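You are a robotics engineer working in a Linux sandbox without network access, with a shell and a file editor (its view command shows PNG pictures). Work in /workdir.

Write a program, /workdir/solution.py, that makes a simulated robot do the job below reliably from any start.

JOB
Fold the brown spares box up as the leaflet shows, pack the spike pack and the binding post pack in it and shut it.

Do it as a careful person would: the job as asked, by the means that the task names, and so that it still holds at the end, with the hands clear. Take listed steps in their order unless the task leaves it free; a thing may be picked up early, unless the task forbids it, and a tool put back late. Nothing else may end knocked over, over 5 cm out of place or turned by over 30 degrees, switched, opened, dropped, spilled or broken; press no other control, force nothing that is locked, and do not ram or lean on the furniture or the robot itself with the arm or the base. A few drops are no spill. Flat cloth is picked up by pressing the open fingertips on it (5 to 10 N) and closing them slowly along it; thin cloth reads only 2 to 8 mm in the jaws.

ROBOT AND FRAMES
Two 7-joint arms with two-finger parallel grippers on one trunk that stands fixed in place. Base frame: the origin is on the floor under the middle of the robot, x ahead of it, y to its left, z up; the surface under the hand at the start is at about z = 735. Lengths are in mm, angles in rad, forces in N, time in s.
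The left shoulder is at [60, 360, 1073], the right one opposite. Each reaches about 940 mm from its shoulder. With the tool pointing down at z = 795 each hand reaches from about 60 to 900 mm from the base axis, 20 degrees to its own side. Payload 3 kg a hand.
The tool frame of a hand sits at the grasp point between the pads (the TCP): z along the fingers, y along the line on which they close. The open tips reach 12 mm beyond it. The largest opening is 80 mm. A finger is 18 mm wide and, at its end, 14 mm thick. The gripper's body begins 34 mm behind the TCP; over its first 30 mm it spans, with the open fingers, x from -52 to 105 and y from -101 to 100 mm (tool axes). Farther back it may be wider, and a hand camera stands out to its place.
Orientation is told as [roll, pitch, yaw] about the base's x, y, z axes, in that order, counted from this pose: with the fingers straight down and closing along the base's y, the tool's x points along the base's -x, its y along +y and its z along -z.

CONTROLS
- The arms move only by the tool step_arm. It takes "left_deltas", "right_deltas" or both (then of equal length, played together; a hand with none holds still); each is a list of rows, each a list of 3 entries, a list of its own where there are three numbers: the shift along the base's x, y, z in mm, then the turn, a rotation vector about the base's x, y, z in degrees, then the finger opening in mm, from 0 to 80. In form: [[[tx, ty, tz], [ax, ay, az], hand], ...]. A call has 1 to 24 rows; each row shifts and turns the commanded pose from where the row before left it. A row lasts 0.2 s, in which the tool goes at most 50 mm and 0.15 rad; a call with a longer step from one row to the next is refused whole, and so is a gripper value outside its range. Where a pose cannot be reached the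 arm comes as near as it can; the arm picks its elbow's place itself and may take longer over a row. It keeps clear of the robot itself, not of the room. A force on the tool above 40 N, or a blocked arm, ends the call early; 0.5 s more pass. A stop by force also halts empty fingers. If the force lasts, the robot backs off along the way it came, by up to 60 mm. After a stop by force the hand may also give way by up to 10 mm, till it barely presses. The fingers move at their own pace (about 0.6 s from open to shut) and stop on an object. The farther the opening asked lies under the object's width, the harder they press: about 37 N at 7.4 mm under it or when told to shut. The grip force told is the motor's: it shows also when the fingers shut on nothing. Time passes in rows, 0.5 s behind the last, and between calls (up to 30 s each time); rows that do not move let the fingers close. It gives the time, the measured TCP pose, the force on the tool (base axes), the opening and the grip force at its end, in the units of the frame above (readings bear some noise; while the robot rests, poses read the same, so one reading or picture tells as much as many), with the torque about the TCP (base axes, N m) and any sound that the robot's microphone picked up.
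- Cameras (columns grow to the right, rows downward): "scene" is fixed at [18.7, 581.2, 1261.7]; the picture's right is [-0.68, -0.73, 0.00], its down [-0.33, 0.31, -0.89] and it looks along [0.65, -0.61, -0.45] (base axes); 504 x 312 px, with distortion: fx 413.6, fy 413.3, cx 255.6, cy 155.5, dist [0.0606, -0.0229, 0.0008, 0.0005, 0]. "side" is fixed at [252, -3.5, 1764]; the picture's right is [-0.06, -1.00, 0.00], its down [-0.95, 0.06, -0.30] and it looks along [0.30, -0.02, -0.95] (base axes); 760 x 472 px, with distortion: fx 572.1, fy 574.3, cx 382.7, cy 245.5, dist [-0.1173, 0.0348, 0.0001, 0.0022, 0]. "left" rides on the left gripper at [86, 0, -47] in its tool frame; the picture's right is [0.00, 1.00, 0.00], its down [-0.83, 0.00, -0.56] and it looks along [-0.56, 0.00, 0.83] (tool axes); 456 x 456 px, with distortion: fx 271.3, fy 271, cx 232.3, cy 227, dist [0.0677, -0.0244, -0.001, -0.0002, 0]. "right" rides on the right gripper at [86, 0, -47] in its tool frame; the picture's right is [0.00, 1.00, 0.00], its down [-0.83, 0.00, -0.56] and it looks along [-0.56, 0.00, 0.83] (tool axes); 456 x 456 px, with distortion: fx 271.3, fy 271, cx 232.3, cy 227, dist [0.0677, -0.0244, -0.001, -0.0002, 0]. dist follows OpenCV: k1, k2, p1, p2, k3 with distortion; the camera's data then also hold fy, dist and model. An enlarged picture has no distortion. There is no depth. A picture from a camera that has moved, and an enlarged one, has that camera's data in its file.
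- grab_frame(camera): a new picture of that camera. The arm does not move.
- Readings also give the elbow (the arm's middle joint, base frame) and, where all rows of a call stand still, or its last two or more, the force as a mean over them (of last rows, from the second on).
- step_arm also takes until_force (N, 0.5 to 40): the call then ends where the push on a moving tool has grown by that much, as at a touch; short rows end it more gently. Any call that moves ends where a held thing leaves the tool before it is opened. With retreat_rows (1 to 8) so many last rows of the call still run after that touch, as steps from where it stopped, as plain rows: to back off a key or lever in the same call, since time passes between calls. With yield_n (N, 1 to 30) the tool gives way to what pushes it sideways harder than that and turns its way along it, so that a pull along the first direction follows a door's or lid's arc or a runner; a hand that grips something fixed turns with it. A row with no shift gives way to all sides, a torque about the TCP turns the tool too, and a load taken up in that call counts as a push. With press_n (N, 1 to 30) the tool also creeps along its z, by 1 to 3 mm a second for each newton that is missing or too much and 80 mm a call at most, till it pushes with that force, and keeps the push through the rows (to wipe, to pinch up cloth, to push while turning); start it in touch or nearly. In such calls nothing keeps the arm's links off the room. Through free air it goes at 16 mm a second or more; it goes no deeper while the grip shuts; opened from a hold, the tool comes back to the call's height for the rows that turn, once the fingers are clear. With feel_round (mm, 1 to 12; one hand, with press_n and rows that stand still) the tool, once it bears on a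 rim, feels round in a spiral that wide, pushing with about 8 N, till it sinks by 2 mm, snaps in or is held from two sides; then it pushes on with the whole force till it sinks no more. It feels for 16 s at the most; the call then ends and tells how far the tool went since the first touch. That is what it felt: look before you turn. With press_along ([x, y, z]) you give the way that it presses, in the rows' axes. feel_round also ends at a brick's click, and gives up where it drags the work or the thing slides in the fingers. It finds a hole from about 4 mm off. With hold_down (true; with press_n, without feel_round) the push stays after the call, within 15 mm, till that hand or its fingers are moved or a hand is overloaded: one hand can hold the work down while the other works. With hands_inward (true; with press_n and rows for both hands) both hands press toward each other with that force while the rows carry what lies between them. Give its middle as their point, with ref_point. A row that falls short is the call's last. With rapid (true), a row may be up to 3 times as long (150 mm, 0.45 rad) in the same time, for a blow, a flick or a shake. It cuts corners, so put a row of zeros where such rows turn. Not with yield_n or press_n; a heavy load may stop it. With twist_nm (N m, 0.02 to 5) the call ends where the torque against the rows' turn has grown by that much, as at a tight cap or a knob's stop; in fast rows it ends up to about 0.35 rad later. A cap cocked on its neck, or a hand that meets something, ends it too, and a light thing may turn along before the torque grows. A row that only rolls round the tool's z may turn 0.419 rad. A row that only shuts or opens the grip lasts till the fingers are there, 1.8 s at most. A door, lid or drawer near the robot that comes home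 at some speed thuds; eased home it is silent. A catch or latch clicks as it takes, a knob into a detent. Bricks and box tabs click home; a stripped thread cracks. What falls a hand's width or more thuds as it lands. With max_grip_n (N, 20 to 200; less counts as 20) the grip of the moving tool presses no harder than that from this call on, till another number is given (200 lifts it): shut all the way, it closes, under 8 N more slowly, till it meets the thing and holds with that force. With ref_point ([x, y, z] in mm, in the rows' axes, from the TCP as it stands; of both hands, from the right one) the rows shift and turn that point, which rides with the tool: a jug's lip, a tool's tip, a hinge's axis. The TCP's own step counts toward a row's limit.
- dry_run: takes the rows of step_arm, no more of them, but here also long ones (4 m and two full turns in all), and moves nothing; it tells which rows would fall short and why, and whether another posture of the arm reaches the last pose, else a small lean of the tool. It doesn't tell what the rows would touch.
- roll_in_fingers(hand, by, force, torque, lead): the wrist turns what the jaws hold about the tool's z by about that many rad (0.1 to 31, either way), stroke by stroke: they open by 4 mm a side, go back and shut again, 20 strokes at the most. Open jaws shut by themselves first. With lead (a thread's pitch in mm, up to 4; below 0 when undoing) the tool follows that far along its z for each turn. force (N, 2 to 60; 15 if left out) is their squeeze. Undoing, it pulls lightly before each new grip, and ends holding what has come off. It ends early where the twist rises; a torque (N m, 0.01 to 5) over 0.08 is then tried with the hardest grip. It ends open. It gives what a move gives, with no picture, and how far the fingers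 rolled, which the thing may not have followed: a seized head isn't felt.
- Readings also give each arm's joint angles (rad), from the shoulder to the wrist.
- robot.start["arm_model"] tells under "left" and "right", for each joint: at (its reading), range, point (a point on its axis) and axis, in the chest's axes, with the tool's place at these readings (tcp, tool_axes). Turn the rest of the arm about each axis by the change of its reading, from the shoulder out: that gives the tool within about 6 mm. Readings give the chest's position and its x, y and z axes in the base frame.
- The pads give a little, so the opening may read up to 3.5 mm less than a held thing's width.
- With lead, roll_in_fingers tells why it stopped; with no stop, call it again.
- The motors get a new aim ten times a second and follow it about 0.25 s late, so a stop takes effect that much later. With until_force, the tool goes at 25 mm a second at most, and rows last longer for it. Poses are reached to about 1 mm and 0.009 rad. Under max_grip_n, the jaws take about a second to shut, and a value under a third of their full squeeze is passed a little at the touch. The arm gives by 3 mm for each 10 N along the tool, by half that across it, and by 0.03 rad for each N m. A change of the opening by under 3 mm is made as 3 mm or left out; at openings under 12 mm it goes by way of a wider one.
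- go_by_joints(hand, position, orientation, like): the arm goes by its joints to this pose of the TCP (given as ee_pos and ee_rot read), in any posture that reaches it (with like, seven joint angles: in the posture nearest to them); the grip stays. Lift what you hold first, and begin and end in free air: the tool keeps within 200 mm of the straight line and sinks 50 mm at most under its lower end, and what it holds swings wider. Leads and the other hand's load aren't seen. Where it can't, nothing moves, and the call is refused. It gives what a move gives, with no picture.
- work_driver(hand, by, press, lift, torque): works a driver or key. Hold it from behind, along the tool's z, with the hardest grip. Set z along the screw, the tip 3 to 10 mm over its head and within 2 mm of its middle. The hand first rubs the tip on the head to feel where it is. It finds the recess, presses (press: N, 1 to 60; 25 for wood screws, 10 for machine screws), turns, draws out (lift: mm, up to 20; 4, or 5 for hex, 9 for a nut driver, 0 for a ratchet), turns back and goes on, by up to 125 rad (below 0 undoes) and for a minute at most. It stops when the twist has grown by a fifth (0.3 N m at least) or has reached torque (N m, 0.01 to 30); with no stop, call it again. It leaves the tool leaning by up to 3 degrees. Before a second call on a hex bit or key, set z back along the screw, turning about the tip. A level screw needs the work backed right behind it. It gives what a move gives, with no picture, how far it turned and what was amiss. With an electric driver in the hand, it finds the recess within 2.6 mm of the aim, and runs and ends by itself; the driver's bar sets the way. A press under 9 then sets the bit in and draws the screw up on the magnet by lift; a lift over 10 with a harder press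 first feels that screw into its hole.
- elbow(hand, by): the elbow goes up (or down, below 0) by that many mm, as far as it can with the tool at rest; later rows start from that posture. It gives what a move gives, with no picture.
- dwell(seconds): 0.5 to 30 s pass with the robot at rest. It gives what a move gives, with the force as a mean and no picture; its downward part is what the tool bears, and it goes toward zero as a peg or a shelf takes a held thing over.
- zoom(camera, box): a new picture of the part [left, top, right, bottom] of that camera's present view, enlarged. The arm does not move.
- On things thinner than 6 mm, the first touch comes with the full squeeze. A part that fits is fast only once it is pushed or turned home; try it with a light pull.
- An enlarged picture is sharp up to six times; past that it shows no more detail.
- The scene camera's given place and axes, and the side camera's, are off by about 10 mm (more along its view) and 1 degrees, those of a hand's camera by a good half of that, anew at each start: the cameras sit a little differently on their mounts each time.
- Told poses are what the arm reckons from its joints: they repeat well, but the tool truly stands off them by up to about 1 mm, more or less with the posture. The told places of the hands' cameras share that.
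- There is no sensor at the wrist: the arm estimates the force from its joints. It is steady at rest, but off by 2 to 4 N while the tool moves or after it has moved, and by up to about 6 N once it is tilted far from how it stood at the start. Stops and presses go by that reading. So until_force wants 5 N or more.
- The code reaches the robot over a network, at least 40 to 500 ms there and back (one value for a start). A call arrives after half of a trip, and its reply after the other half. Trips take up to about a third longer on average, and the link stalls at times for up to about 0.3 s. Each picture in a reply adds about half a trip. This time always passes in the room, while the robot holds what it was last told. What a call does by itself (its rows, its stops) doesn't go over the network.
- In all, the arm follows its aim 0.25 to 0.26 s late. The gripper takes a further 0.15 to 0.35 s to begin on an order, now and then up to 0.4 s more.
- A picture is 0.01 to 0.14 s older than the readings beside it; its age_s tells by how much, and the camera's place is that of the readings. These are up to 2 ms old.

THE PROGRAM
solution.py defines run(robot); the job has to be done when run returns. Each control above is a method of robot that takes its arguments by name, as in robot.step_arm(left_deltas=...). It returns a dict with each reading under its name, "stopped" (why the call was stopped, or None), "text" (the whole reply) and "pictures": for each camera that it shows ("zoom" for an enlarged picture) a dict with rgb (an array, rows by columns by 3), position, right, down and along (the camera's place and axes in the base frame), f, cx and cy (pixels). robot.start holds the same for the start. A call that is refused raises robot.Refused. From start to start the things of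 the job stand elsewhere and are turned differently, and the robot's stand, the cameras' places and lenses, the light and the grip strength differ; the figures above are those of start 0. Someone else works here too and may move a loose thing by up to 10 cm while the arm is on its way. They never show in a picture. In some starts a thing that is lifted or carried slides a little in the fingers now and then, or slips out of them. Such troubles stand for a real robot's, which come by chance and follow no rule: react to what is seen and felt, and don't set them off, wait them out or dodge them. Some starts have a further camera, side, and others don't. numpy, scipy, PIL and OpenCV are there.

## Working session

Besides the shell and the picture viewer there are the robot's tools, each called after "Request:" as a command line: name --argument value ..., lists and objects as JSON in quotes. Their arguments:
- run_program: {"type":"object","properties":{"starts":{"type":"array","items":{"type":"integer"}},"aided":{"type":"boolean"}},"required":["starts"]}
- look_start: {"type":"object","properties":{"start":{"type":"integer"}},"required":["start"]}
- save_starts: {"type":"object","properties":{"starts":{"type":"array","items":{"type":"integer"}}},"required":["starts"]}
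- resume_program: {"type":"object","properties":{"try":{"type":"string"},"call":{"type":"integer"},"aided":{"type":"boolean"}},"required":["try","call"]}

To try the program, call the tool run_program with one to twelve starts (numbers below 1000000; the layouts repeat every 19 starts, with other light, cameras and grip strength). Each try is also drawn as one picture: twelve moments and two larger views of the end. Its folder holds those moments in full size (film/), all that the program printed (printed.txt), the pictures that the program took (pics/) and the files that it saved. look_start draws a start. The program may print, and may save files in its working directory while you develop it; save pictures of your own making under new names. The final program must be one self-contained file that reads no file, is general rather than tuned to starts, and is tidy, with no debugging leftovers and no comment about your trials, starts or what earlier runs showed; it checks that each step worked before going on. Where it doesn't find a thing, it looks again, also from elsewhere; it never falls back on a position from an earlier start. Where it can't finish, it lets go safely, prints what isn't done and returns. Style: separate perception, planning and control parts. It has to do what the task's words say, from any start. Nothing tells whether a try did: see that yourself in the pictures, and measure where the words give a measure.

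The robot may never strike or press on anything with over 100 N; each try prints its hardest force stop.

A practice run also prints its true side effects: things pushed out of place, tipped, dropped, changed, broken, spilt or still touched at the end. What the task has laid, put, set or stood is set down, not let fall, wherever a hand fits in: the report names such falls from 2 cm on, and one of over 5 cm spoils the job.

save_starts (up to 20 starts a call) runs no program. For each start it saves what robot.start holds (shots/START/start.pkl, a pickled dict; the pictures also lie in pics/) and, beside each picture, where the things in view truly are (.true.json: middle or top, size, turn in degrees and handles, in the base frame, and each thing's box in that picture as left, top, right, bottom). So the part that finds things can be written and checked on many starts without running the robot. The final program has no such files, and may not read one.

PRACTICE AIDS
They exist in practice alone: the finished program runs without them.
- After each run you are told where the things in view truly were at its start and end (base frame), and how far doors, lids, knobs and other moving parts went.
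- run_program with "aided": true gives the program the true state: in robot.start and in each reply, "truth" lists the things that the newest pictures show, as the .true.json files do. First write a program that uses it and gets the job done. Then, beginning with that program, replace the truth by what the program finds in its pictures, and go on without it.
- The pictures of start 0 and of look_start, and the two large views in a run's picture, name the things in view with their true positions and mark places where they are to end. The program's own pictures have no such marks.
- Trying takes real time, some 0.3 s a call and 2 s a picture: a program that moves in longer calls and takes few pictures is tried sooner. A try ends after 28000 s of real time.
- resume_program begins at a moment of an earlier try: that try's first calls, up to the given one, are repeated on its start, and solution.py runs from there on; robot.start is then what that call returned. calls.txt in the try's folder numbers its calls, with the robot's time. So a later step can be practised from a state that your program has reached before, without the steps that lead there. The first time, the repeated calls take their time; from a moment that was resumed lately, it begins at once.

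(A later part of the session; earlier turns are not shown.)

```bash
cd /workdir; cat src/d_ctl.py; cat src/zz_extra.py; cat src/z_dev.py; cat build.py
```

```text
# ======================================================================== control

GRIP_LIMIT = 21.0
GIVE = 0.40
PARKING = {'left': (430.0, 470.0, 1020.0), 'right': (430.0, -470.0, 1020.0)}


class Trouble(Exception):
    """A move was stopped, or a step did not give what it should."""


class Touch(Trouble):
    """A guarded move has met something."""


class Arms:
    """Plays strokes as rows and keeps track of what the arms were told."""

    def __init__(self, robot):
        self.robot = robot
        self.reading = robot.start
        self.aim = {hand: Pose(grip=float(np.clip(round(self.opening(hand)), 0, 80))) for hand in HANDS}
        self.anchor(*HANDS)

    def pose(self, hand):
        axes = Rotation.from_euler('xyz', self.reading[hand + '_ee_rot']).as_matrix() @ DOWN
        return Pose(vec(*self.reading[hand + '_ee_pos']), axes)

    def force(self, hand):
        return vec(*self.reading[hand + '_force'])

    def opening(self, hand):
        return self.reading[hand + '_opening']

    def anchor(self, *hands):
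        """Count further moves from the measured pose: right in free air, and after a stop."""
        for hand in hands:
            self.aim[hand] = self.pose(hand)._replace(grip=self.aim[hand].grip)

    def wait(self, seconds):
        self.reading = self.robot.dwell(seconds=seconds)

    def stages(self, paths, step, turn):
        """Cut the hands' paths, which are walked side by side, into poses one row apart."""
        last = {hand: self.aim[hand] for hand in paths}
        stages = []
        for poses in zip(*paths.values()):
            legs = {}
            for hand, pose in zip(paths, poses):
                start = last[hand]
                last[hand] = Pose(*(old if new is None else new for old, new in zip(start, pose)))
                legs[hand] = (start, last[hand].position - start.position,
                              Rotation.from_matrix(last[hand].axes @ start.axes.T).as_rotvec())
            count = max(max(math.ceil(np.linalg.norm(shift) / step), math.ceil(math.degrees(np.linalg.norm(spin)) / turn))
                        for _, shift, spin in legs.values())
            for share in np.linspace(0, 1, max(count, 1) + 1)[1:]:
                stages.append({hand: Pose(start.position + share * shift, cv2.Rodrigues(share * spin)[0] @ start.axes,
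                                          last[hand].grip) for hand, (start, shift, spin) in legs.items()})
        return stages

    def play(self, stages, guard):
        arguments = {'until_force': guard} if guard else {}
        for stage in stages:
            for hand, pose in stage.items():
                spin = Rotation.from_matrix(pose.axes @ self.aim[hand].axes.T).as_rotvec(degrees=True)
                arguments.setdefault(hand + '_deltas', []).append(
                    [(pose.position - self.aim[hand].position).tolist(), spin.tolist(), float(np.clip(pose.grip, 0, 80))])
                self.aim[hand] = pose
        self.reading = self.robot.step_arm(max_grip_n=GRIP_LIMIT, **arguments)
        return self.reading['stopped'] or ('out of reach' if 'out of reach' in self.reading['text'] else None)

    def move(self, paths, step=40.0, turn=8.0, guard=None):
        """Walk paths in the base frame. Card that slips off a finger stops a call; the move then goes on."""
        stages = self.stages(paths, step, turn)
        for _ in range(6):
            stopped = None
            while stages and not (stopped := self.play(stages[:24], guard)):
                stages = stages[24:]
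            if not stopped:
                return
            if stopped == 'out of reach':
                self.anchor(*paths)
                if all(math.dist(pose.position, self.aim[hand].position) < 15 for hand, pose in stages[-1].items()):
                    return
                raise Trouble('the arm does not get there')
            idle = {hand: self.aim[hand] for hand in HANDS if hand not in paths}
            self.anchor(*HANDS)
            if 'left the tool' not in stopped:
                raise (Touch if guard else Trouble)(stopped)
            row = re.search(r'stopped in row (\d+)', self.reading['text'])
            stages = [{**idle, **stage} for stage in stages[min(int(row.group(1)) if row else 1, len(stages)) - 1:]]
            stages[:1] = self.stages({hand: [pose] for hand, pose in stages[0].items()}, step, turn)
        raise Trouble('the move was stopped again and again')

    @staticmethod
    def pushing(hand, pose, force):
        """The aim with which the tool pushes with this force at this pose: it lies deeper by what the arm gives."""
        out = vec(*(pose.position[:2] - SHOULDER[hand]), 0)
        length = np.linalg.norm(out)
        frame = np.column_stack([out / length, np.cross(UP, out / length), UP])
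        give = vec((0.39, 0, 0.126), (0, 0.5, 0), (0.126, 0, 0.08 + 0.00068 * length))
        return pose._replace(position=pose.position + frame @ give @ frame.T @ force)

    def follow(self, hand, place, strokes):
        """Play strokes that are planned in the frame of this place."""
        for stroke in strokes:
            poses = [place.carry(pose) for pose in stroke.poses]
            if stroke.push is not None:
                poses = [self.pushing(hand, pose, place.axes @ stroke.push) for pose in poses]
            self.move({hand: poses + [Pose()] * stroke.rest}, stroke.step, stroke.turn, stroke.guard)
            if stroke.wait:
                self.wait(stroke.wait)
            if stroke.in_air:
                self.anchor(hand)

    def fly(self, place, poses):
        """Both hands, or one, through free air."""
        self.move({hand: [place.carry(pose)] for hand, pose in poses.items()})
        self.anchor(*poses)

    def shift(self, hand, offset, step=3.0):
        self.move({hand: [Pose(self.aim[hand].position + offset), Pose(), Pose()]}, step)

    def rise(self, hand, height):
        """Straight up, till the fingertips are at least this high over the bench."""
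        position = self.aim[hand].position
        if position[2] < BENCH_Z + TIP + height:
            self.move({hand: [Pose(vec(*position[:2], BENCH_Z + TIP + height))]}, 25)
            self.anchor(hand)

    def withdraw(self, hand, distance):
        """Back along the fingers."""
        aim = self.aim[hand]
        self.move({hand: [Pose(aim.position - distance * aim.axes[:, 2])]}, 10)
        self.anchor(hand)

    def lift_elbow(self, hand):
        """Put an elbow that has drifted in toward the other arm back up."""
        out = vec(*(self.aim[hand].position[:2] - SHOULDER[hand]), 0)
        inward = np.cross(UP, out / np.linalg.norm(out)) * (-1 if hand == 'left' else 1)
        if (vec(*self.reading[hand + '_elbow']) - vec(*SHOULDER[hand], 0)) @ inward > 50:
            self.reading = self.robot.elbow(hand=hand, by=150)
            self.anchor(hand)

    def is_twisted(self, hand):
        """Whether the shoulder has gone over to its other posture, in which it soon meets its limits."""
        joints = self.reading[hand + '_joint angles']
        return joints[1] < 0 and abs(joints[2]) > 1.2

    def park(self, hand):
        """Take a hand aside and give its arm the plain posture, with the elbow up."""
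        position = PARKING[hand]
        turn = math.atan2(position[1] - SHOULDER[hand][1], position[0] - SHOULDER[hand][0])
        self.rise(hand, 150)
        self.move({hand: [Pose(vec(*position), DOWN)]})
        with suppress(self.robot.Refused):
            self.reading = self.robot.go_by_joints(hand=hand, position=list(position), orientation=[0, 0, 0],
                                                   like=[turn, -0.3, 0, 2.5, 0, 1.0, turn])
        self.anchor(hand)

    def lower(self, hand, height):
        """Straight down, till the hand meets something or the fingertips are this high over the bench."""
        with suppress(Touch):
            self.move({hand: [Pose(vec(*self.aim[hand].position[:2], BENCH_Z + TIP + height))]}, 5, guard=9)

    def open_up(self, hand):
        """Take the push off the hand, then open its fingers clear of what they held."""
        opened = Pose(grip=max(self.aim[hand].grip, self.opening(hand) + 24))
        self.move({hand: [Pose(self.pose(hand).position), Pose(), opened] + [Pose()] * 3}, 5)

    def bear_down(self, hand, place, pose, force):
        """From just above, press on what lies at this pose, and trim the push by feel."""
        unloaded = self.force(hand)[2]
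        self.follow(hand, place, [Stroke([pose], 3, push=-force * UP, rest=2)])
        for _ in range(2):
            missing = force - (self.force(hand)[2] - unloaded)
            if abs(missing) < 2.5:
                return
            self.shift(hand, -UP * np.clip(GIVE * missing, -4, 4))
        if self.force(hand)[2] - unloaded < force / 2:
            raise Trouble('the hand found nothing to press on')

    def solids(self, seen_from):
        for hand in HANDS:
            pose = self.pose(hand)
            for solid in hand_solids(self.opening(hand), hand != seen_from):
                yield solid @ pose.axes.T + pose.position

    def picture(self, hand):
        return self.robot.grab_frame(camera=hand)['pictures'][hand]



RESUME=(0,308,RESUME[2])
WING_Y=-216; REHOLD=None; BEND=False
def exp(s):
    s.box.place=Place(488.3,-144.0,0.8); s.box.folds.update({'flap':52,'near wing':15}); s.arms.anchor('right'); s.arms.aim['right']=s.arms.aim['right']._replace(grip=57.6)
    if REHOLD:
        s.holding['right']='tray'
    st=plan_fold(wing_crease(-1),15,168)
    s.do('right',st[:1]+[Stroke(st[1].poses[:1],4)])
    for g in s.arms.stages({'right':[s.box.place.carry(p) for p in st[1].poses[1:]]},4,8):
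        s.arms.play([g],None)
DevJob.steps=lambda s:[('exp',lambda:exp(s))]
DevJob.back_off=lambda s:None


# ======================================================================== DEV HARNESS
import pickle, base64, time, traceback
SH={'left side':'far side','right side':'near side','left front ear':'far front ear','right front ear':'near front ear','left back ear':'far back ear','right back ear':'near back ear','front wall':'front wall','wall top':'wall top','inner wall':'inner wall','back wall':'back wall','lid':'lid','lid flap':'flap','left lid wing':'far wing','right lid wing':'near wing'}
AB={'far side':'FS','near side':'NS','far front ear':'FF','near front ear':'NF','far back ear':'FB','near back ear':'NB','front wall':'FW','wall top':'WT','inner wall':'IW','back wall':'BW','lid':'LID','flap':'FL','far wing':'FWG','near wing':'NWG'}
PIV={'far side':(91.5,0),'near side':(-91.5,0),'front wall':(0,86.7),'back wall':(0,-86),'lid':(0,-137),'flap':(0,-300),'wall top':(0,138),'inner wall':(0,145),'far wing':(87,-220),'near wing':(-87,-220)}
_print=print
LOG=open('log.txt','w'); JL=open('joints.txt','w'); TX=open('texts.txt','w')
def print(*a): _print(*a); log('PRINT',*a)
def log(*a): _print(*a,file=LOG); LOG.flush()
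class Spy:
    def __init__(s,r,n0): s.r=r; s.Refused=r.Refused; s.n=n0; s.T={}; s.fresh=set(); s.start=r.start; s.job=None; s.clock=0; s.tilt={}; s.note(r.start)
    def note(s,r):
        s.fresh=set(); s.clock=r.get('clock',s.clock)
        for t in r.get('truth') or []:
            k=t['name'].replace('brown spares box ',''); k=SH.get(k,k); s.T[k]=t; s.fresh.add(k)
    def true_place(s):
        T=s.T
        if 'brown spares box' not in T: return None
        tipped=T['brown spares box']['centre'][2]>742
        a,w=([],[]) if tipped else ([(0,0.3)],[T['brown spares box']['centre'][:2]])
        for k,p in PIV.items():
            if k in s.fresh and T[k]['pivot'][2]<(750 if tipped else 738.5) and (not tipped or p[1]<0): a.append(p); w.append(T[k]['pivot'][:2])
        if tipped and len(a)<3: return getattr(s,'last_place',None) if 'last_place' in s.__dict__ else None
        a=np.array(a,float); w=np.array(w,float); da=a-a.mean(0); dw=w-w.mean(0); y0=T['brown spares box']['yaw']-180
        H=np.array([np.sum(da*dw),np.sum(da[:,0]*dw[:,1]-da[:,1]*dw[:,0])])+(0 if tipped else 1e4)*vec(cos(y0),sin(y0))
        yaw=math.degrees(math.atan2(H[1],H[0]))
        s.last_place=Place(*(w.mean(0)-rot('z',yaw)[:2,:2]@a.mean(0)),yaw); return s.last_place
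    def ang(s): return ' '.join(f"{AB[k]}{'=' if k in s.fresh else '~'}{s.T[k]['now']:.0f}" for k in AB if k in s.T and abs(s.T[k]['now'])>1.5)
    def __getattr__(s,name):
        f=getattr(s.r,name)
        def g(**k):
            r=f(**k); s.n+=1; s.note(r)
            if name in('step_arm','dwell','elbow','go_by_joints'):
                p=s.true_place() or s.job.box.place or BASE; out=f'[{s.n}] {r["clock"]:.0f}s'
                for h in HANDS:
                    if h+'_deltas' in k or name!='step_arm':
                        R=Rotation.from_euler('xyz',r[h+'_ee_rot']).as_matrix()@DOWN
                        q=p.from_base(vec(*r[h+'_ee_pos'])+R[:,2]*12); F=p.axes.T@vec(*r[h+'_force'])
                        out+=' %s(%.0f,%.0f,%.1f) F%.0f,%.0f,%.0f w%.0f g%.0f'%(h[0].upper(),*q,*F,r[h+'_opening'],r[h+'_grasp_force'])
                        s.tilt[h]=(math.degrees(math.asin(R[2,1])),float(vec(*r[h+'_torque'])@R[:,0]))
                log('   ',out,'|',s.ang(),'| box %.0f %.0f %.1f'%p,*(['z%.0f'%zb,'hz%.1f'%(s.T.get('back wall',{}).get('pivot',[0,0,736])[2]-736.5)] if (zb:=s.T.get('brown spares box',{}).get('centre',[0,0,0])[2]-736)>1.5 else []))
                for ln in r['text'].split('\n'):
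                    if re.search('stopped|heard|out of reach|short|clear of|near as|other arm|limit of|joint limit',ln) and 'stops so far' not in ln: log('    !!',ln[:200])
                JL.write(f"{s.n} "+' '.join(h[0]+str(r[h+'_elbow'])+str(r[h+'_joint angles']) for h in HANDS)+'\n'); JL.flush()
                TX.write(f"==== {s.n}\n"+r['text']+'\n'); TX.flush()
            return r
        return g
class DevJob(Job):
    def __init__(s,r): super().__init__(r); s.spy=r; r.job=s; s.meta=[]
    def view(s,hand):
        v=super().view(hand); v.n=s.spy.n
        s.meta.append(dict(n=s.spy.n,hand=hand,solids=np.array(list(s.arms.solids(hand))),mount=s.cameras[hand].mount.copy(),cast=s.cameras[hand].cast,card_tone=s.cameras[hand].card_tone,place=s.box.place and tuple(s.box.place),folds=dict(s.box.folds),doubt=dict(s.box.doubt),true=s.spy.true_place() and tuple(s.spy.true_place()),tf={k:s.spy.T[k]['now'] for k in AB if k in s.spy.T},packs={k:(*s.spy.T[k]['centre'],s.spy.T[k]['yaw']) for k in PACK_SIZE if k in s.spy.T}))
        return v
    def report(s,tag):
        t=s.spy.true_place(); p=s.box.place
        e='err %.1f %.1f %.1f'%(p.x-t.x,p.y-t.y,p.yaw-t.yaw) if t and p else ''
        fo=' '.join(f"{AB[k]}{s.box.folds[k]:.0f}"+(f"/{s.spy.T[k]['now']:.0f}" if k in s.spy.T else '') for k in AB if s.box.doubt[k]>0)+(' TILT%.0f'%s.box.folds['floor'] if s.box.folds['floor'] else '')
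        log(f'  [{s.spy.n}] {tag} at %.0f %.0f %.1f'%(p or BASE),e,'q',' '.join('%.2f'%q for q in QS),fo); QS.clear()
    def look(s,hands,*c):
        try: return super().look(hands,*c)
        finally: s.report('LOOK '+''.join(h[0] for h in hands))
    def see_pack(s,v,name):
        f=super().see_pack(v,name); t=s.spy.T.get(name)
        if f: log('    pack',v.n,name[:5],np.round(f[0]),'miss %.1f'%f[1],t and (t['centre'],wrap(t['yaw'],180)))
        return f
QS=[]
_fit=BoxEstimate.fit
def fit(self,*a,**k):
    q=_fit(self,*a,**k); QS.append(q); return q
BoxEstimate.fit=fit
def get_state(j): return dict(cams={h:(c.mount,c.cast,c.card_tone) for h,c in j.cameras.items()},place=j.box.place and tuple(j.box.place),folds=j.box.folds,doubt=j.box.doubt,bench=j.bench and (j.bench.edge,np.minimum(j.bench.distance,250).astype(np.uint8)),packs={k:tuple(v) for k,v in j.packs.items()},holding={h:(v if isinstance(v,str) else tuple(v)) for h,v in j.holding.items()},aim={h:tuple(v) for h,v in j.arms.aim.items()},T=j.spy.T,fs=j.front_states)
def set_state(j,d):
    for h,(m,c,*t) in d['cams'].items(): j.cameras[h].mount,j.cameras[h].cast,j.cameras[h].card_tone=m,c,(t or [.56])[0]
    j.front_states=d.get('fs',j.front_states)
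    j.box.place=Place(*d['place']); j.box.folds={'floor':0.0,**d['folds']}; j.box.doubt={'floor':0.0,**d['doubt']}
    j.bench=Bench.__new__(Bench); j.bench.edge,j.bench.distance=d['bench'][0],d['bench'][1].astype(float)
    j.packs={k:Place(*v) for k,v in d['packs'].items()}; j.holding={h:(v if isinstance(v,str) else Hold(*v)) for h,v in d['holding'].items()}
    j.arms.aim={h:Pose(*v) for h,v in d['aim'].items()}; j.spy.T={**d['T'],**j.spy.T}
def run(robot):
    import zlib
    first,n0=(RESUME[0],RESUME[1]) if RESUME else (0,0)
    spy=Spy(robot,n0)
    if 'left_ee_pos' not in spy.start: spy.start=robot.dwell(seconds=.5); spy.n+=1
    job=DevJob(spy)
    if RESUME: set_state(job,pickle.loads(zlib.decompress(base64.b64decode(RESUME[2]))))
    steps=job.steps()
    try:
        for i,(name,step) in enumerate(steps):
            if i<first: continue
            if i>LAST: break
            if i: pickle.dump((i,spy.n,get_state(job)),open(f'state{i}.pkl','wb'))
            log(f'==== {i} {name} call {spy.n}'); step(); job.report('end of step')
            if i==0 and not RESUME: log('  edge',job.bench.edge,'mounts',[c.mount.round(1) for c in job.cameras.values()],'tray',job.work_place())
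        else: print('DONE',spy.clock); job.back_off()
    except (Trouble,robot.Refused) as e:
        print(f'FAILED in {i} {name}: {e}'[:200]); job.back_off()
    except Exception:
        print(traceback.format_exc()[-700:])
    finally: pickle.dump(job.meta,open('meta.pkl','wb'))
"""python3 build.py final | dev [last] | resume RUN STEP [last]"""
import sys,pickle,zlib,base64,glob
parts=['a_model','b_see','c_plan','d_ctl','e_job']
s=''.join(open(f'/workdir/src/{p}.py').read().rstrip('\n')+'\n\n\n' for p in parts).rstrip('\n')+'\n'
open('/workdir/core.py','w').write(s)
mode=sys.argv[1]
if mode!='final':
    res=None; a=sys.argv[2:]
    if mode=='resume':
        d=glob.glob(f'/workdir/runs/{a[0]}*')[0]; i,n,st=pickle.load(open(f'{d}/state{a[1]}.pkl','rb')); a=a[2:]
        res=(i,n,base64.b64encode(zlib.compress(pickle.dumps(st))).decode()); print('try',d.split('/')[-1],'call',n)
    s+=open('/workdir/src/z_dev.py').read()+f'\nLAST={int(a[0]) if a else 99}\nRESUME={res!r}\n'
    import os
    if os.path.exists('/workdir/src/zz_extra.py'): s+=open('/workdir/src/zz_extra.py').read()
open('/workdir/solution.py','w').write(s); compile(s,'solution.py','exec')
```

```bash
cd /workdir; sed -n 1,330p src/e_job.py
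```

```text
# ======================================================================== the job

GOOD_FIT = 0.5
TRIES = 6
FOLDING_TRIES = 12
FRONT = ('front wall', 'wall top', 'inner wall')
BACK = ('floor', 'back wall', 'lid')


def angles(name, low, high, step=4.0):
    return [{name: angle} for angle in np.arange(low, high + 0.1, step)]


class Job:
    """The steps of the job. Each looks before it acts, checks what came of it and tries again if need be."""

    def __init__(self, robot):
        self.arms = Arms(robot)
        self.cameras = {hand: Camera() for hand in HANDS}
        self.box = BoxEstimate()
        self.bench = None
        self.packs = {}
        self.holding = {}
        self.front_states = FRONT_UNROLLED

    def steps(self):
        return [('find the blank', self.survey),
                ('lay the blank square', self.lay_out),
                ('fold the sides up', self.fold_sides),
                ('fold the ears in', self.fold_ears),
                ('roll the front wall over and lock its tabs', self.lock_front),
                ('fold the back wall up', self.fold_back),
                ('fold the flap and the wings', self.fold_lid_rims),
                ('set the tray on its floor', self.level_tray),
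                ('pack the two packs', self.pack_all),
                ('shut the lid', self.shut)]

    def repeat(self, what, is_done, action, check, tries=TRIES):
        """Act and check till it is done. After trouble both hands let go, and the check says how things stand."""
        for _ in range(tries):
            if is_done():
                return
            try:
                action()
                check()
            except Trouble as trouble:
                print(f'{what}: {trouble}')
                self.back_off()
                check()
        if not is_done():
            raise Trouble(f'{what}: no success in {tries} tries')

    # ---------------------------------------------------------------- looking

    def view(self, hand):
        return View(self.cameras[hand], self.arms.picture(hand), list(self.arms.solids(hand)))

    def look(self, hands, *choices):
        """Update the box from the cameras of these hands, as they stand; each choice lists angles to pick from."""
        views = [self.view(hand) for hand in hands]
        place, folds = self.box.place, dict(self.box.folds)
        for anywhere in (False, True):
            if anywhere:
                self.box.search(views, place.yaw + np.arange(-40, 41, 4))
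                self.box.fit(views, (24, 14, 7))
            for _ in range(2 if choices else 1):
                for options in choices:
                    self.box.choose(views, options)
                fit = self.box.fit(views)
            if fit >= GOOD_FIT:
                return views
            self.box.place, self.box.folds = place, dict(folds)
        raise Trouble('the box is not where and how it was expected')

    def look_from(self, poses, *choices):
        """Look from these poses over the box; if it is not made out, look again from higher up."""
        for hand in poses:
            self.arms.rise(hand, 110)
        self.arms.fly(self.box.place, poses)
        try:
            views = self.look(list(poses), *choices)
        except Trouble:
            self.back_off()
            for hand in HANDS:
                self.arms.rise(hand, 270)
            self.arms.fly(self.box.place, HIGH_LOOKOUT)
            views = self.look(HANDS, *choices)
        self.note_packs(views)

    def overlook(self, *choices):
        """Look from above with each hand that is free."""
        poses = {**LOOKOUT, 'right': BEHIND_LID} if self.lid_angle() > 10 else LOOKOUT
        self.look_from({hand: poses[hand] for hand in HANDS if hand not in self.holding}, *choices)

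    def approach(self, hand, pose):
        """Hover at a pose in the box's frame and look again, till the box is found where it was expected."""
        self.let_go(hand)
        self.arms.rise(hand, 90)
        for _ in range(TRIES):
            place = self.box.place
            self.do(hand, [flight(pose)])
            if self.arms.is_twisted(hand):
                self.arms.park(hand)
                self.do(hand, [flight(pose)])
            self.arms.lift_elbow(hand)
            self.look([hand])
            if math.dist(place[:2], self.box.place[:2]) < 12 and abs(place.yaw - self.box.place.yaw) < 5:
                return
        raise Trouble('the box does not stay in its place')

    # ---------------------------------------------------------------- holding

    def do(self, hand, strokes):
        self.arms.follow(hand, self.box.place, strokes)

    def take_turns(self, turns):
        for hand, strokes in turns:
            self.do(hand, strokes)

    def hold(self, hold):
        """Press the card on the bench with the open fingertips."""
        if self.holding.get(hold.hand) == hold:
            return
        self.approach(hold.hand, hold_pose(hold, 100))
        self.check_place()
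        self.press(hold)

    def press(self, hold):
        self.do(hold.hand, [flight(hold_pose(hold, 8), step=25)])
        self.holding[hold.hand] = hold
        self.arms.bear_down(hold.hand, self.box.place, hold_pose(hold, 0), hold.force)

    def grip_side(self):
        if self.holding.get('right') == 'side':
            return
        self.approach('right', side_grip_pose(-95, 110, 44))
        self.check_place()
        self.holding['right'] = 'side'
        self.do('right', plan_side_grip())
        if not 1.0 < self.arms.opening('right') < 9:
            raise Trouble('the side is not in the fingers')

    def grip_front(self):
        if self.holding.get('left') == 'front wall':
            return
        self.approach('left', wall_pinch(110, grip=44))
        self.holding['left'] = 'front wall'
        packed = any(self.floor_at(place) for place in self.packs.values())
        self.do('left', plan_front_grip(32.0 if packed else PINCH_HEIGHT))
        self.check_wall_grip('left')

    def grip_tray(self):
        """The right hand takes the front wall, however far the tray is tipped."""
        self.let_go('right')
        if self.is_standing():
            self.arms.rise('right', 150)
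            if self.arms.is_twisted('right'):
                self.arms.park('right')
            self.do('right', [flight(tray_pose(90, 260, 44))])
        else:
            self.let_go('left')
            for hand in HANDS:
                self.arms.park(hand)
            self.do('right', [flight(tray_pose(self.box.folds['floor'], 260, 44))])
            self.approach('right', tray_pose(self.box.folds['floor'], 120, 44))
        self.holding['right'] = 'tray'
        self.do('right', plan_tray_grip(self.box.folds['floor']))
        self.check_wall_grip('right')

    def check_wall_grip(self, hand):
        if not 5 < self.arms.opening(hand) < 13:
            raise Trouble('the front wall is not in the fingers')

    def hold_wall_top(self):
        self.approach('left', wall_top_pose(130, 0))
        self.check_place(2 * ROOM_TO_DRIFT)
        self.holding['left'] = 'wall top'
        self.do('left', plan_wall_top_hold())

    def let_go(self, *hands):
        for hand in hands:
            held = self.holding.pop(hand, None)
            if held in PACK_SIZE and self.arms.opening(hand) > 15:
                self.arms.lower(hand, 6)
            if held == 'flap':
                self.arms.shift(hand, 40 * self.box.place.axes[:, 1], 6)
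            if held is not None or self.arms.aim[hand].grip < 30:
                self.arms.open_up(hand)
                if held in ('tray', STANDING_HOLD):
                    self.arms.withdraw(hand, 80)
                self.arms.rise(hand, 90)

    def back_off(self):
        """Both hands let go and rise, a free one first."""
        for hand in sorted(HANDS, key=self.holding.__contains__):
            for _ in range(2):
                with suppress(Trouble):
                    self.let_go(hand)
                    self.arms.rise(hand, 110)
        if self.lid_angle() > 10:
            with suppress(Trouble):
                self.go_behind_lid()

    def go_behind_lid(self):
        self.arms.rise('right', 270)
        self.arms.fly(self.box.place, {'right': BEHIND_LID})

    # ---------------------------------------------------------------- finding and laying out

    def survey(self):
        for points in SURVEY_POINTS:
            self.cameras = {hand: Camera() for hand in HANDS}
            self.arms.fly(BASE, {hand: tool(point, DOWN, 80) for hand, point in zip(HANDS, points)})
            views = [self.view(hand) for hand in HANDS]
            self.box.search(views, range(-90, 91, 4))
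            if self.box.fit(views, (24, 14, 7, 4)) < 0.15:
                continue
            for poses in CALIBRATION_POSES:
                self.arms.fly(self.box.place, dict(zip(HANDS, poses)))
                views += [self.view(hand) for hand in HANDS]
            for camera in self.cameras.values():
                camera.learn_colours([view for view in views if view.camera is camera], self.box.solids())
            if self.box.fit(views, cameras=list(self.cameras.values())) > 0.72:
                self.bench = Bench(views, self.box.solids())
                self.note_packs(views)
                return
        raise Trouble('the blank was not found')

    def is_locked(self):
        return self.box.folds['front wall'] > 80

    def work_place(self):
        return work_place(self.box.place, self.bench.edge, LID_REACHES if self.is_locked() else TRAY_REACHES)

    def is_in_place(self, slack=6.0):
        place, goal = self.box.place, self.work_place()
        return abs(place.x - goal.x) < slack and abs(place.y - goal.y) < 2 * slack and abs(place.yaw) < slack / 2

    def check_place(self, slack=ROOM_TO_DRIFT):
        if not self.is_in_place(slack):
            raise Trouble('the box has left its place')

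    def pack_to_move(self):
        """A pack, if any, that lies where room is needed or where the hand cannot stand upright, and a place for it."""
        for name in PACK_SIZE:
            if name not in self.packs:
                self.search_pack(name)
        goal = self.work_place()
        needed = room_needed(self.box.place, goal, work_place(goal, self.bench.edge, LID_REACHES))
        for name, place in sorted(self.packs.items(), key=lambda item: -item[1].y):
            if room_left(pack_rim(name, place), needed) < 6 or stretch('left', place) > REACH:
                others = [self.packs[other] for other in PACK_SIZE if other != name]
                spot = parking_place(name, place, needed, self.bench, others, goal.x + 130)
                if math.dist(spot[:2], place[:2]) > 8 or abs(wrap(spot.yaw - place.yaw, 180)) > 15:
                    return name, spot
        return None

    def lay_out(self, slack=6.0):
        """Move the packs out of the way, and slide the blank square to where both hands reach all of it."""
        for _ in range(2 * TRIES):
            try:
                if errand := self.pack_to_move():
                    name, spot = errand
                    self.put(name, self.pick(name), spot, 38.0)
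                elif self.is_in_place(slack):
                    return
                else:
                    self.slide(self.work_place())
            except Trouble as trouble:
                print(f'laying out: {trouble}')
                self.back_off()
            self.overlook()
        self.check_place()

    def slide(self, goal):
        """Drag the blank under the fingertips of both hands; it lags behind them by about a quarter."""
        self.back_off()
        before = self.box.place
        self.look_from(slide_poses(110))
        place = self.box.place
        if math.dist(before[:2], place[:2]) > 12:
            return

        def pressed(frames):
            return {hand: [self.arms.pushing(hand, frame.carry(pose), -9 * UP) for frame in frames]
                    for hand, pose in slide_poses(CARD).items()}

        self.arms.fly(place, slide_poses(30))
        self.arms.fly(place, slide_poses(10))
        self.arms.move(pressed([place]), 3)
        places = [place.toward(goal, share) for share in np.linspace(0, 1.25, 7)[1:]]
        self.arms.move(pressed(places), 2.2, 2)
        self.box.place = goal
        self.arms.fly(places[-1], slide_poses(60))

    def draw_tray(self, slack=6.0):
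        """Draw the tray by its front wall to where the left hand reaches the back wall."""
        for _ in range(TRIES):
            if self.is_in_place(slack):
                return
            self.grip_front()
            self.let_go('right')
            place, goal, aim = self.box.place, self.work_place(), self.arms.aim['left']
            held = Pose(place.from_base(aim.position), place.axes.T @ aim.axes)
            self.arms.move({'left': [goal.carry(held), Pose(), Pose()]}, 6, 1)
            self.box.place = goal
            self.overlook()

    # ---------------------------------------------------------------- the packs

    def floor_at(self, place):
        inside = gap_to((SIDE_X, BACK_Y, FRONT_Y), self.box.place.from_base(place.origin)[None]) < 0
        return CARD if inside else 0.0

    def see_pack(self, view, name):
        found = find_pack(view, name)
        if found and self.floor_at(found.place):
            found = find_pack(view, name, CARD)
        if found and found.place.x > self.bench.edge and stretch('left', found.place) < REACH + 200:
            return found
        return None

    def note_packs(self, views):
        """A pack that is seen from afar near its known place keeps that place."""
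        for name in PACK_SIZE:
            found = [item for view in views if (item := self.see_pack(view, name))]
            if found:
                place = min(found, key=lambda item: item.miss).place
                if name not in self.packs or math.dist(place[:2], self.packs[name][:2]) > 15:
                    self.packs[name] = facing_robot(place)
```

```bash
cd /workdir; sed -n 330,650p src/e_job.py
```

```text
                    self.packs[name] = facing_robot(place)

    def search_pack(self, name):
        self.let_go('left')
        self.arms.rise('left', 200)
        for x, y in SEARCH_POINTS:
            self.arms.fly(BASE, {'left': tool((x, y, 260), DOWN, 80)})
            self.note_packs([self.view('left')])
            if name in self.packs:
                return
        raise Trouble(f'the {name} was not found')

    def close_in(self, name):
        """Bring the left hand down over a pack, looking anew at each height."""
        self.let_go('left')
        heights = [110, 55]
        for _ in range(2 * TRIES):
            if name not in self.packs:
                self.search_pack(name)
            place = self.packs[name]
            self.arms.rise('left', heights[0])
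            height = max(heights[0], 75) if self.floor_at(place) else heights[0]
            self.arms.fly(BASE, {'left': pack_pose(place, height, PACK_SIZE[name][1] + 26)})
            found = self.see_pack(self.view('left'), name)
            if found is None:
                del self.packs[name]
            else:
                self.packs[name] = found.place._replace(yaw=place.yaw + wrap(found.place.yaw - place.yaw, 180))
            if found is None or math.dist(found.place[:2], place[:2]) > 12:
                heights = [110, 55]
            elif not (heights := heights[1:]):
                return self.packs[name]
        raise Trouble(f'the {name} was not seen from close by')

    def pick(self, name):
        """Take a pack across its width; tell the hand's pose in the pack's frame."""
        place = self.close_in(name)
        floor = self.floor_at(place)
        grasp = pack_pose(place, floor + grasp_height(place, PACK_SIZE[name][1] + 26))
        self.arms.follow('left', BASE, [flight(pack_pose(place, floor + 36), step=15), Stroke([grasp], 5, guard=14)])
        self.holding['left'] = name
        self.arms.follow('left', BASE, [gripping(0, rest=5)])
        self.check_grasp(name)
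        return Pose(place.from_base(grasp.position) - floor * UP, place.axes.T @ grasp.axes)

    def check_grasp(self, name):
        if abs(self.arms.opening('left') - PACK_SIZE[name][1]) > 7:
            raise Trouble(f'the {name} is not in the fingers')

    def put(self, name, grasp, spot, clearance):
        """Carry the held pack with its underside this high, and set it down."""
        def at(place, height):
            return place.carry(grasp._replace(position=grasp.position + height * UP))

        floor = self.floor_at(spot)
        for stroke in (flight(at(self.packs[name], clearance), step=15), flight(at(spot, clearance), step=25),
                       flight(at(spot, floor + 18), step=15)):
            self.arms.follow('left', BASE, [stroke])
            self.check_grasp(name)
        with suppress(Touch):
            self.arms.follow('left', BASE, [Stroke([at(spot, floor - 1)], 4, guard=9)])
        self.packs[name] = spot
        del self.holding['left']
        self.arms.follow('left', BASE, [gripping(PACK_SIZE[name][1] + 10, rest=3), flight(at(spot, 100), step=25)])

    def is_packed(self, name):
        return name in self.packs and leaves_room_for_lid(self.box.place.from_base(pack_rim(name, self.packs[name])))

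    def stow(self, name):
        self.draw_tray(ROOM_TO_DRIFT)
        self.let_go('left')
        others = [self.box.place.from_base(place.origin) for other, place in self.packs.items()
                  if other != name and self.floor_at(place)]
        spot, place = spot_in_box(others), self.box.place
        self.put(name, self.pick(name), Place(*place.to_base(spot)[:2], place.yaw - 90), 70.0)

    def look_into_box(self, name):
        self.packs.pop(name, None)
        self.look_from({'left': TRAY_LOOKOUT})

    def pack_all(self):
        for name in PACK_SIZE:
            self.repeat(f'packing the {name}', partial(self.is_packed, name), partial(self.stow, name),
                        partial(self.look_into_box, name))

    # ---------------------------------------------------------------- the tray

    def is_folded(self, name, least):
        return self.box.folds[name] > least

    def bend_and_fold(self, name, crease, top):
        """Start a panel till it is steep enough to be swept up, then fold it over; a second time a little farther."""
        self.approach('right', crease.hover(100))
        for _ in range(3):
            if self.is_folded(name, crease.started):
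                break
            self.do('right', plan_first_bend(crease))
            self.box.expect(name, 0.35 * FIRST_BEND, 8)
            self.do('right', [flight(crease.hover())])
            self.look(['right'])
        if not self.is_folded(name, crease.started - 3):
            return
        if self.box.folds[name] > 0.45 * top:
            top *= 1.035
        self.do('right', plan_fold(crease, self.box.folds[name], top))
        self.box.expect(name, min(0.57 * top, 95), 5)

    def fold_side(self, sx):
        self.lay_out(ROOM_TO_DRIFT)
        self.hold(INNER_WALL_HOLD)
        self.bend_and_fold(side_name(sx), side_crease(sx), 168)

    def look_at_side(self, sx):
        name, ears = side_name(sx), [ear_name(sx, sy) for sy in (1, -1)]
        self.box.doubt.update(dict.fromkeys([name] + ears, 5))
        self.overlook([{name: a, **dict.fromkeys(ears, -20 if a > 80 else 0)} for a in range(0, 112, 4)],
                      *[angles(ear, -60, 10, 7) for ear in ears])

    def fold_sides(self):
        for sx in (1, -1):
            self.repeat(f'folding the {side_name(sx)}', partial(self.is_folded, side_name(sx), 85),
                        partial(self.fold_side, sx), partial(self.look_at_side, sx), FOLDING_TRIES)

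    def fold_ear(self, sx, sy):
        hand, hold = ('left', EARS_HOLD) if sy > 0 else ('right', INNER_WALL_HOLD)
        self.lay_out(ROOM_TO_DRIFT)
        self.hold(hold)
        self.approach(hand, ear_pose(hand, sx, sy, -18, 32, 64, 110))
        self.do(hand, plan_ear(hand, sx, sy))
        self.box.expect(ear_name(sx, sy), 86, 2)

    def fold_ears(self):
        for sy, sx in itertools.product((-1, 1), (1, -1)):
            name = ear_name(sx, sy)
            self.repeat(f'folding the {name}', partial(self.is_folded, name, 70), partial(self.fold_ear, sx, sy),
                        partial(self.overlook, [{name: angle} for angle in (86, -40, -20, 0, 20)]))
        self.box.trust(0.5)

    def expect_front(self, folds, doubt):
        for name, angle in zip(FRONT, folds):
            self.box.expect(name, angle, doubt)

    def roll_front(self):
        if not self.is_folded('front wall', 30):
            self.lay_out(ROOM_TO_DRIFT)
        self.grip_side()
        self.approach('left', tool((0, 170, 120), DOWN, 66))
        if not self.is_folded('front wall', 30):
            if sum(self.box.folds[name] for name in FRONT) < 12:
                self.do('left', plan_first_bend(INNER_WALL_CREASE))
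            self.do('left', plan_front_wall())
            self.expect_front(FRONT_RAISED, 8)
            self.look(['left'], self.front_options())
        if self.is_folded('front wall', 30):
            self.holding['left'] = 'front wall'
            rolled = self.box.folds['wall top'] + self.box.folds['inner wall'] > 85
            self.do('left', plan_take_over() if rolled else plan_roll_over())
            self.front_states = FRONT_ROLLED
            self.do('left', plan_fold_down())
            self.drive_tabs_home()

    def drive_tabs_home(self):
        self.do('left', [gripping(0, rest=4)])
        for _ in range(2 * TRIES):
            if self.arms.opening('left') < 12.5:
                break
            self.do('left', plan_tab_nudge(self.arms.opening('left')))
        else:
            raise Trouble('the inner wall did not close up to the front wall')
        self.do('left', plan_tab_push())
        self.arms.open_up('left')
        self.do('left', [flight(wall_pinch(75, grip=None), step=25), flight(seating_pose(WALL_HEIGHT + 8))])
        self.arms.bear_down('left', self.box.place, seating_pose(WALL_HEIGHT), 24)
        self.let_go('left')
        self.expect_front(FRONT_LOCKED, 2)

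    def front_options(self):
        return [dict(zip(FRONT, state)) for state in self.front_states]

    def look_at_front(self):
        self.overlook(self.front_options())

    def lock_front(self):
        self.repeat('locking the front wall', self.is_locked, self.roll_front, self.look_at_front, FOLDING_TRIES)
        self.expect_front(FRONT_LOCKED, 0)
        for sx in (1, -1):
            for name, angle in ((side_name(sx), 90), (ear_name(sx, 1), 90), (ear_name(sx, -1), 87)):
                self.box.expect(name, angle, 0)
        self.let_go('right')

    # ---------------------------------------------------------------- the lid

    def lid_angle(self):
        return self.box.folds['back wall'] + self.box.folds['lid']

    def expect_back(self, folds, doubts):
        for name, angle, doubt in zip(BACK, folds, doubts):
            self.box.expect(name, angle, doubt)

    def look_at_back(self, states):
        self.let_go('left')
        self.go_behind_lid()
        self.box.doubt.update(dict.fromkeys(BACK, 5.0))
        self.look_from({'left': LID_LOOKOUT}, [dict(zip(BACK, state)) for state in states])
        if self.box.folds['floor'] < 7:
            self.box.expect('floor', 0, 0)

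    def is_standing(self):
        return self.holding.get('left') == STANDING_HOLD

    def tip_tray(self, goal):
        """Turn the tray by its front wall, in the place where the lid is worked on."""
        self.box.place = self.work_place()
        self.do('right', plan_tipping(self.box.folds['floor'], goal))
        self.check_wall_grip('right')

    def stand_tray(self):
        """Fold the back wall up by tipping the tray onto it: the lid stays on the bench, which backs its creases."""
        self.grip_tray()
        self.tip_tray(90)
        self.expect_back((90, 90, 0), (1, 1, 0))
        self.do('left', [flight(hold_pose(STANDING_HOLD, 70))])
        self.press(STANDING_HOLD)
        self.let_go('right')

    def look_at_rim(self, name):
        """Look at a wing or the flap; if the tray has been let go, at how that has come to rest."""
        if self.is_standing():
            self.box.doubt[name] = 5
            self.look_from({'right': FLAP_CREASE.hover(130) if name == 'flap' else WING_LOOKOUT}, angles(name, 0, 120))
        else:
            self.look_at_back(TRAY_STATES)

    def fold_back(self):
        self.repeat('folding the back wall up', self.is_standing, self.stand_tray, partial(self.look_at_rim, 'flap'))

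    def is_rim_folded(self, name, least):
        return self.is_standing() and self.is_folded(name, least)

    def is_steady(self):
        """Whether the standing tray is still square, and well under the hand that holds it."""
        hand = self.box.place.from_base(self.arms.aim['left'].position)
        return abs(self.box.place.yaw) < 6 and hand[1] > STANDING_HOLD.spot[1] - 5

    def fold_rim(self, name, crease, top):
        if not self.is_standing():
            self.stand_tray()
        elif self.is_steady():
            self.bend_and_fold(name, crease, top)
        else:
            self.set_tray_down()

    def fold_lid_rims(self):
        """The flap is left to spring out, so that it will bear on the inner wall and keep the lid shut."""
        for name, crease, top, least in (('flap', FLAP_CREASE, 100, 50), (wing_name(-1), wing_crease(-1), 168, 86),
                                         (wing_name(1), wing_crease(1), 168, 86)):
            self.repeat(f'folding the {name}', partial(self.is_rim_folded, name, least),
                        partial(self.fold_rim, name, crease, top), partial(self.look_at_rim, name), FOLDING_TRIES)
        self.box.trust(0.5)

    def set_tray_down(self):
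        self.grip_tray()
        self.let_go('left')
        self.arms.park('left')
        self.tip_tray(0)
        self.expect_back((0, 37, 0), (0, 5, 5))
        self.let_go('right')

    def level_tray(self):
        self.repeat('setting the tray down', lambda: self.box.folds['floor'] == 0, self.set_tray_down,
                    partial(self.look_at_back, TRAY_STATES))

    def sweep_flap(self):
        """A flap that points too straight at the finger jams on it; it is then tried with the lid lower."""
        for tilt in (25, 22, 19):
            self.holding['left'] = 'flap'
            self.take_turns(plan_flap_sweep(tilt))
            if self.arms.force('left') @ self.box.place.axes[:, 1] < 14:
                return
            self.let_go('left')
        raise Trouble('the flap does not turn in')

    def close_lid(self):
        self.draw_tray(1.5 * ROOM_TO_DRIFT)
        self.hold_wall_top()
        self.do('right', plan_lid_raise() + plan_lid_takeover())
        del self.holding['left']
        self.do('left', [flight(wall_top_pose(85)), flight(flap_push(150, 170, 15))])
        self.expect_back((0, 90, max(38, self.box.folds['lid'])), (0, 3, 3))
        self.look(['left'])
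        self.do('right', plan_lid_lowering())
        self.expect_back((0, 89, 68), (0, 3, 3))
        self.look(['left'])
        self.sweep_flap()
        self.take_turns(plan_tucking())
        del self.holding['left']

    def shut(self):
        self.repeat('shutting the lid', lambda: self.lid_angle() > 176, self.close_lid,
                    partial(self.look_at_back, LID_STATES))


def run(robot):
    job = Job(robot)
    steps = job.steps()
    for number, (_, step) in enumerate(steps):
        try:
            step()
        except (Trouble, robot.Refused) as trouble:
            print(f'Stopped: {trouble}. Not done: ' + '; '.join(name for name, _ in steps[number:]))
            break
    else:
        print('The box is folded up, packed and shut.')
    with suppress(Trouble, robot.Refused):
        job.back_off()
```

```bash
cd /workdir; ls runs | tail -8; cat runs/085*/log.txt | cut -c1-220; cat lg.py wg.py
```

```text
083_start225
083_start229
083_start232
083_start233
083_start243
083_start244
084_start224
085_start224
==== 0 exp call 308
    [309] 627s R(-113,-215,18.3) F-2,1,2 w50 g0 | FS=90 NS=90 FF=91 NF=91 FB~90 NB=97 FW=90 WT=88 IW=91 BW=91 FL=52 NWG=12 | box 488 -145 1.0 z87 hz-0.5
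    [310] 629s R(-112,-215,2.8) F0,0,2 w50 g0 | FS=90 NS=90 FF=91 NF=91 FB~90 NB=97 FW=90 WT=88 IW=91 BW=91 FL=52 NWG=12 | box 488 -145 1.0 z87 hz-0.5
    [311] 630s R(-108,-214,3.8) F-1,-0,0 w50 g0 | FS=90 NS=90 FF=91 NF=91 FB~90 NB=97 FW=90 WT=88 IW=91 BW=91 FL=52 NWG=12 | box 488 -145 1.0 z87 hz-0.5
    [312] 631s R(-105,-215,3.8) F-2,1,2 w50 g0 | FS=90 NS=90 FF=91 NF=91 FB~90 NB=97 FW=90 WT=88 IW=91 BW=91 FL=52 NWG=12 | box 488 -145 1.0 z87 hz-0.5
    [313] 632s R(-104,-214,4.6) F-8,-0,2 w51 g3 | FS=90 NS=90 FF=91 NF=91 FB~90 NB=98 FW=90 WT=88 IW=91 BW=91 FL=52 NWG=13 | box 487 -145 1.4 z87 hz-0.5
    [314] 633s R(-103,-214,7.6) F-8,-1,0 w51 g3 | FS=90 NS=90 FF=91 NF=91 FB~90 NB=98 FW=90 WT=88 IW=91 BW=91 FL=52 NWG=17 | box 487 -145 1.4 z87 hz-0.5
    [315] 633s R(-102,-214,10.7) F-6,-1,-0 w50 g2 | FS=90 NS=90 FF=91 NF=91 FB~90 NB=98 FW=90 WT=88 IW=91 BW=91 FL=52 NWG=22 | box 487 -145 1.4 z87 hz-0.5
    [316] 634s R(-101,-213,14.1) F-6,0,-1 w50 g2 | FS=90 NS=90 FF=91 NF=91 FB~90 NB=98 FW=90 WT=88 IW=91 BW=91 FL=52 NWG=26 | box 487 -145 1.6 z87 hz-0.5
    [317] 635s R(-100,-213,16.8) F-6,-1,-1 w50 g3 | FS=90 NS=90 FF=91 NF=91 FB~90 NB=98 FW=90 WT=88 IW=91 BW=91 FL=52 NWG=29 | box 487 -144 1.7 z87 hz-0.5
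    [318] 636s R(-99,-214,19.7) F-7,-0,-2 w50 g2 | FS=90 NS=90 FF=91 NF=91 FB~90 NB=98 FW=90 WT=88 IW=91 BW=91 LID=2 FL=52 NWG=31 | box 487 -144 1.8 z87 hz-0.5
    [319] 637s R(-98,-213,22.7) F-7,-0,-2 w50 g3 | FS=90 NS=90 FF=91 NF=91 FB~90 NB=98 FW=90 WT=88 IW=91 BW=91 LID=3 FL=52 NWG=34 | box 487 -144 2.3 z87 hz-0.5
    [320] 638s R(-97,-213,24.6) F-8,-1,-2 w51 g3 | FS=90 NS=90 FF=91 NF=91 FB~90 NB=98 FW=90 WT=88 IW=91 BW=91 LID=4 FL=52 NWG=35 | box 487 -143 2.5 z87 hz-0.5
    [321] 638s R(-97,-212,27.0) F-7,1,-2 w50 g3 | FS=90 NS=90 FF=91 NF=91 FB~90 NB=98 FW=90 WT=88 IW=91 BW=91 LID=6 FL=52 NWG=36 | box 486 -143 3.4 z87 hz-0.5
    [322] 639s R(-95,-212,29.6) F-8,-1,-2 w51 g3 | FS=90 NS=90 FF=91 NF=91 FB~90 NB=99 FW=90 WT=88 IW=91 BW=91 LID=5 FL=52 NWG=41 | box 486 -143 3.4 z87 hz-0.5
    [323] 640s R(-92,-213,31.6) F-8,-1,-1 w51 g3 | FS=90 NS=90 FF=91 NF=91 FB~90 NB=99 FW=90 WT=88 IW=91 BW=91 LID=4 FL=52 NWG=48 | box 486 -143 3.8 z87 hz-0.5
    [324] 641s R(-88,-213,33.3) F-7,-1,-1 w50 g3 | FS=90 NS=90 FF=91 NF=91 FB~90 NB=99 FW=90 WT=88 IW=91 BW=91 LID=3 FL=52 NWG=53 | box 486 -143 3.8 z87 hz-0.5
    [325] 642s R(-85,-213,35.4) F-6,-1,-0 w50 g2 | FS=90 NS=90 FF=91 NF=91 FB~90 NB=99 FW=90 WT=88 IW=91 BW=91 LID=3 FL=52 NWG=59 | box 486 -143 3.8 z87 hz-0.5
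    [326] 642s R(-83,-213,36.4) F-6,-0,0 w50 g2 | FS=90 NS=90 FF=91 NF=91 FB~90 NB=99 FW=90 WT=88 IW=91 BW=91 LID=2 FL=52 NWG=63 | box 486 -143 3.8 z87 hz-0.5
    [327] 643s R(-79,-213,37.8) F-6,-1,0 w50 g2 | FS=90 NS=90 FF=91 NF=91 FB~90 NB=99 FW=90 WT=88 IW=91 BW=91 LID=2 FL=52 NWG=69 | box 486 -143 3.8 z87 hz-0.5
  [327] end of step at 488 -144 0.8 err 2.5 -1.3 -3.0 q  BW90/91 FL52/52 TILT90
PRINT DONE 643.2
import sys,re,glob
d=glob.glob(f'/workdir/runs/{sys.argv[1]}*')[0]; a,b=int(sys.argv[2]),int(sys.argv[3]); drop=(sys.argv[4] if len(sys.argv)>4 else 'FS,NS,FF,NF,FB,NB,FW,WT,IW').split(',')
n=0
for l in open(d+'/log.txt'):
    m=re.match(r'\s*\[(\d+)\]',l)
    if m: n=int(m.group(1))
    if a<=n<=b:
        for k in drop: l=re.sub(r' '+k+r'[=~]?-?\d+(/-?\d+)?\b','',l)
        print(l.strip().replace('hz-0.5','')[:170])
"""wg.py RUN: flap/wing events in step 6"""
import sys,re,glob
for d in sorted(glob.glob(f'/workdir/runs/{sys.argv[1]}*')):
    L=open(d+'/log.txt').read(); i=L.find('==== 6'); j=L.find('==== 7'); 
    if i<0: continue
    out=[]; last=None
    for l in L[i:j if j>0 else None].split('\n'):
        if 'PRINT' in l: out.append('!')
        if 'LOOK' in l:
            m=re.search(r'at (\d+) (-?\d+) (\S+)',l); s=' '.join(f'{a}{b}' for a,b in re.findall(r'(FL|NWG|FWG)-?\d+/(-?\d+)',l))
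            if s!=last:
                ch=[t for t in s.split() if last is None or t not in last.split()]
                out.append('%s(%s,%.0f)'%('+'.join(ch),m.group(2),float(m.group(3)))); last=s
    print(d[-3:],' '.join(out[:22]))
```

```bash
cd /workdir; python3 wg.py 083 | cut -c1-260
```

```text
210 FL0(-27,-0) FL9(-25,-0) FL18(-24,-0) FL58(-22,-0) NWG6(-23,-1) NWG13(-23,-1) NWG74(-21,4) NWG95(-21,3) FWG4(-19,3) FWG15(-19,2) FWG93(-20,-0)
213 FL0(-149,1) FL12(-148,1) FL55(-146,0) NWG5(-145,0) NWG14(-145,0) NWG96(-144,1) FWG12(-144,1) FWG94(-144,0)
214 FL0(-155,0) FL11(-154,0) FL56(-152,0) NWG0(-150,0) FL55(-150,0) NWG2(-148,1) NWG6(-148,1) NWG50(-141,10) NWG49(-143,-0) ! ! ! ! !
224 FL0(-151,0) FL12(-151,0) FL53(-144,0) FL52+NWG0(-144,0) NWG5(-144,0) NWG12(-144,1) NWG78(-141,5) NWG99(-141,5) FWG12(-141,5) FWG93(-143,3)
225 FL0(-113,-0) FL12(-112,-0) FL56(-110,-0) NWG0(-110,-1) NWG3(-110,-1) NWG13(-110,-1) NWG88(-109,1) FWG13(-109,1) FL55+FWG94(-111,-0)
229 FL0(-24,1) FL13(-23,0) FL56(-21,0) NWG13(-22,0) NWG96(-20,1) FWG12(-21,1) FWG95(-20,0)
232 FL0(-147,0) ! FL2(-150,0) FL13(-143,0) FL56(-142,-0) NWG0(-141,-0) NWG1(-139,1) NWG8(-139,1) NWG9(-138,1) NWG49(-129,12) FL55(-133,0) NWG96(-133,0) FWG12(-132,-0) FWG91(-135,-2)
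233 FL0(-149,0) FL12(-148,0) FL52(-141,-0) NWG3(-141,-0) NWG13(-139,0) NWG90(-140,2) FWG9(-140,2) FWG63(-138,-4) FWG97(-138,-4)
243 FL0(-149,1) FL13(-149,1) FL57(-146,1) NWG4(-145,0) NWG13(-145,0) NWG96(-145,1) FWG8(-143,0) FWG15(-143,-0) FWG94(-146,-2)
244 FL-0(-113,0) FL12(-113,0) FL55(-111,0) NWG0(-110,0) NWG8(-109,1) NWG15(-109,1) NWG97(-108,1) FWG9(-107,1) FWG74(-107,-3) FWG98(-107,-3)
```

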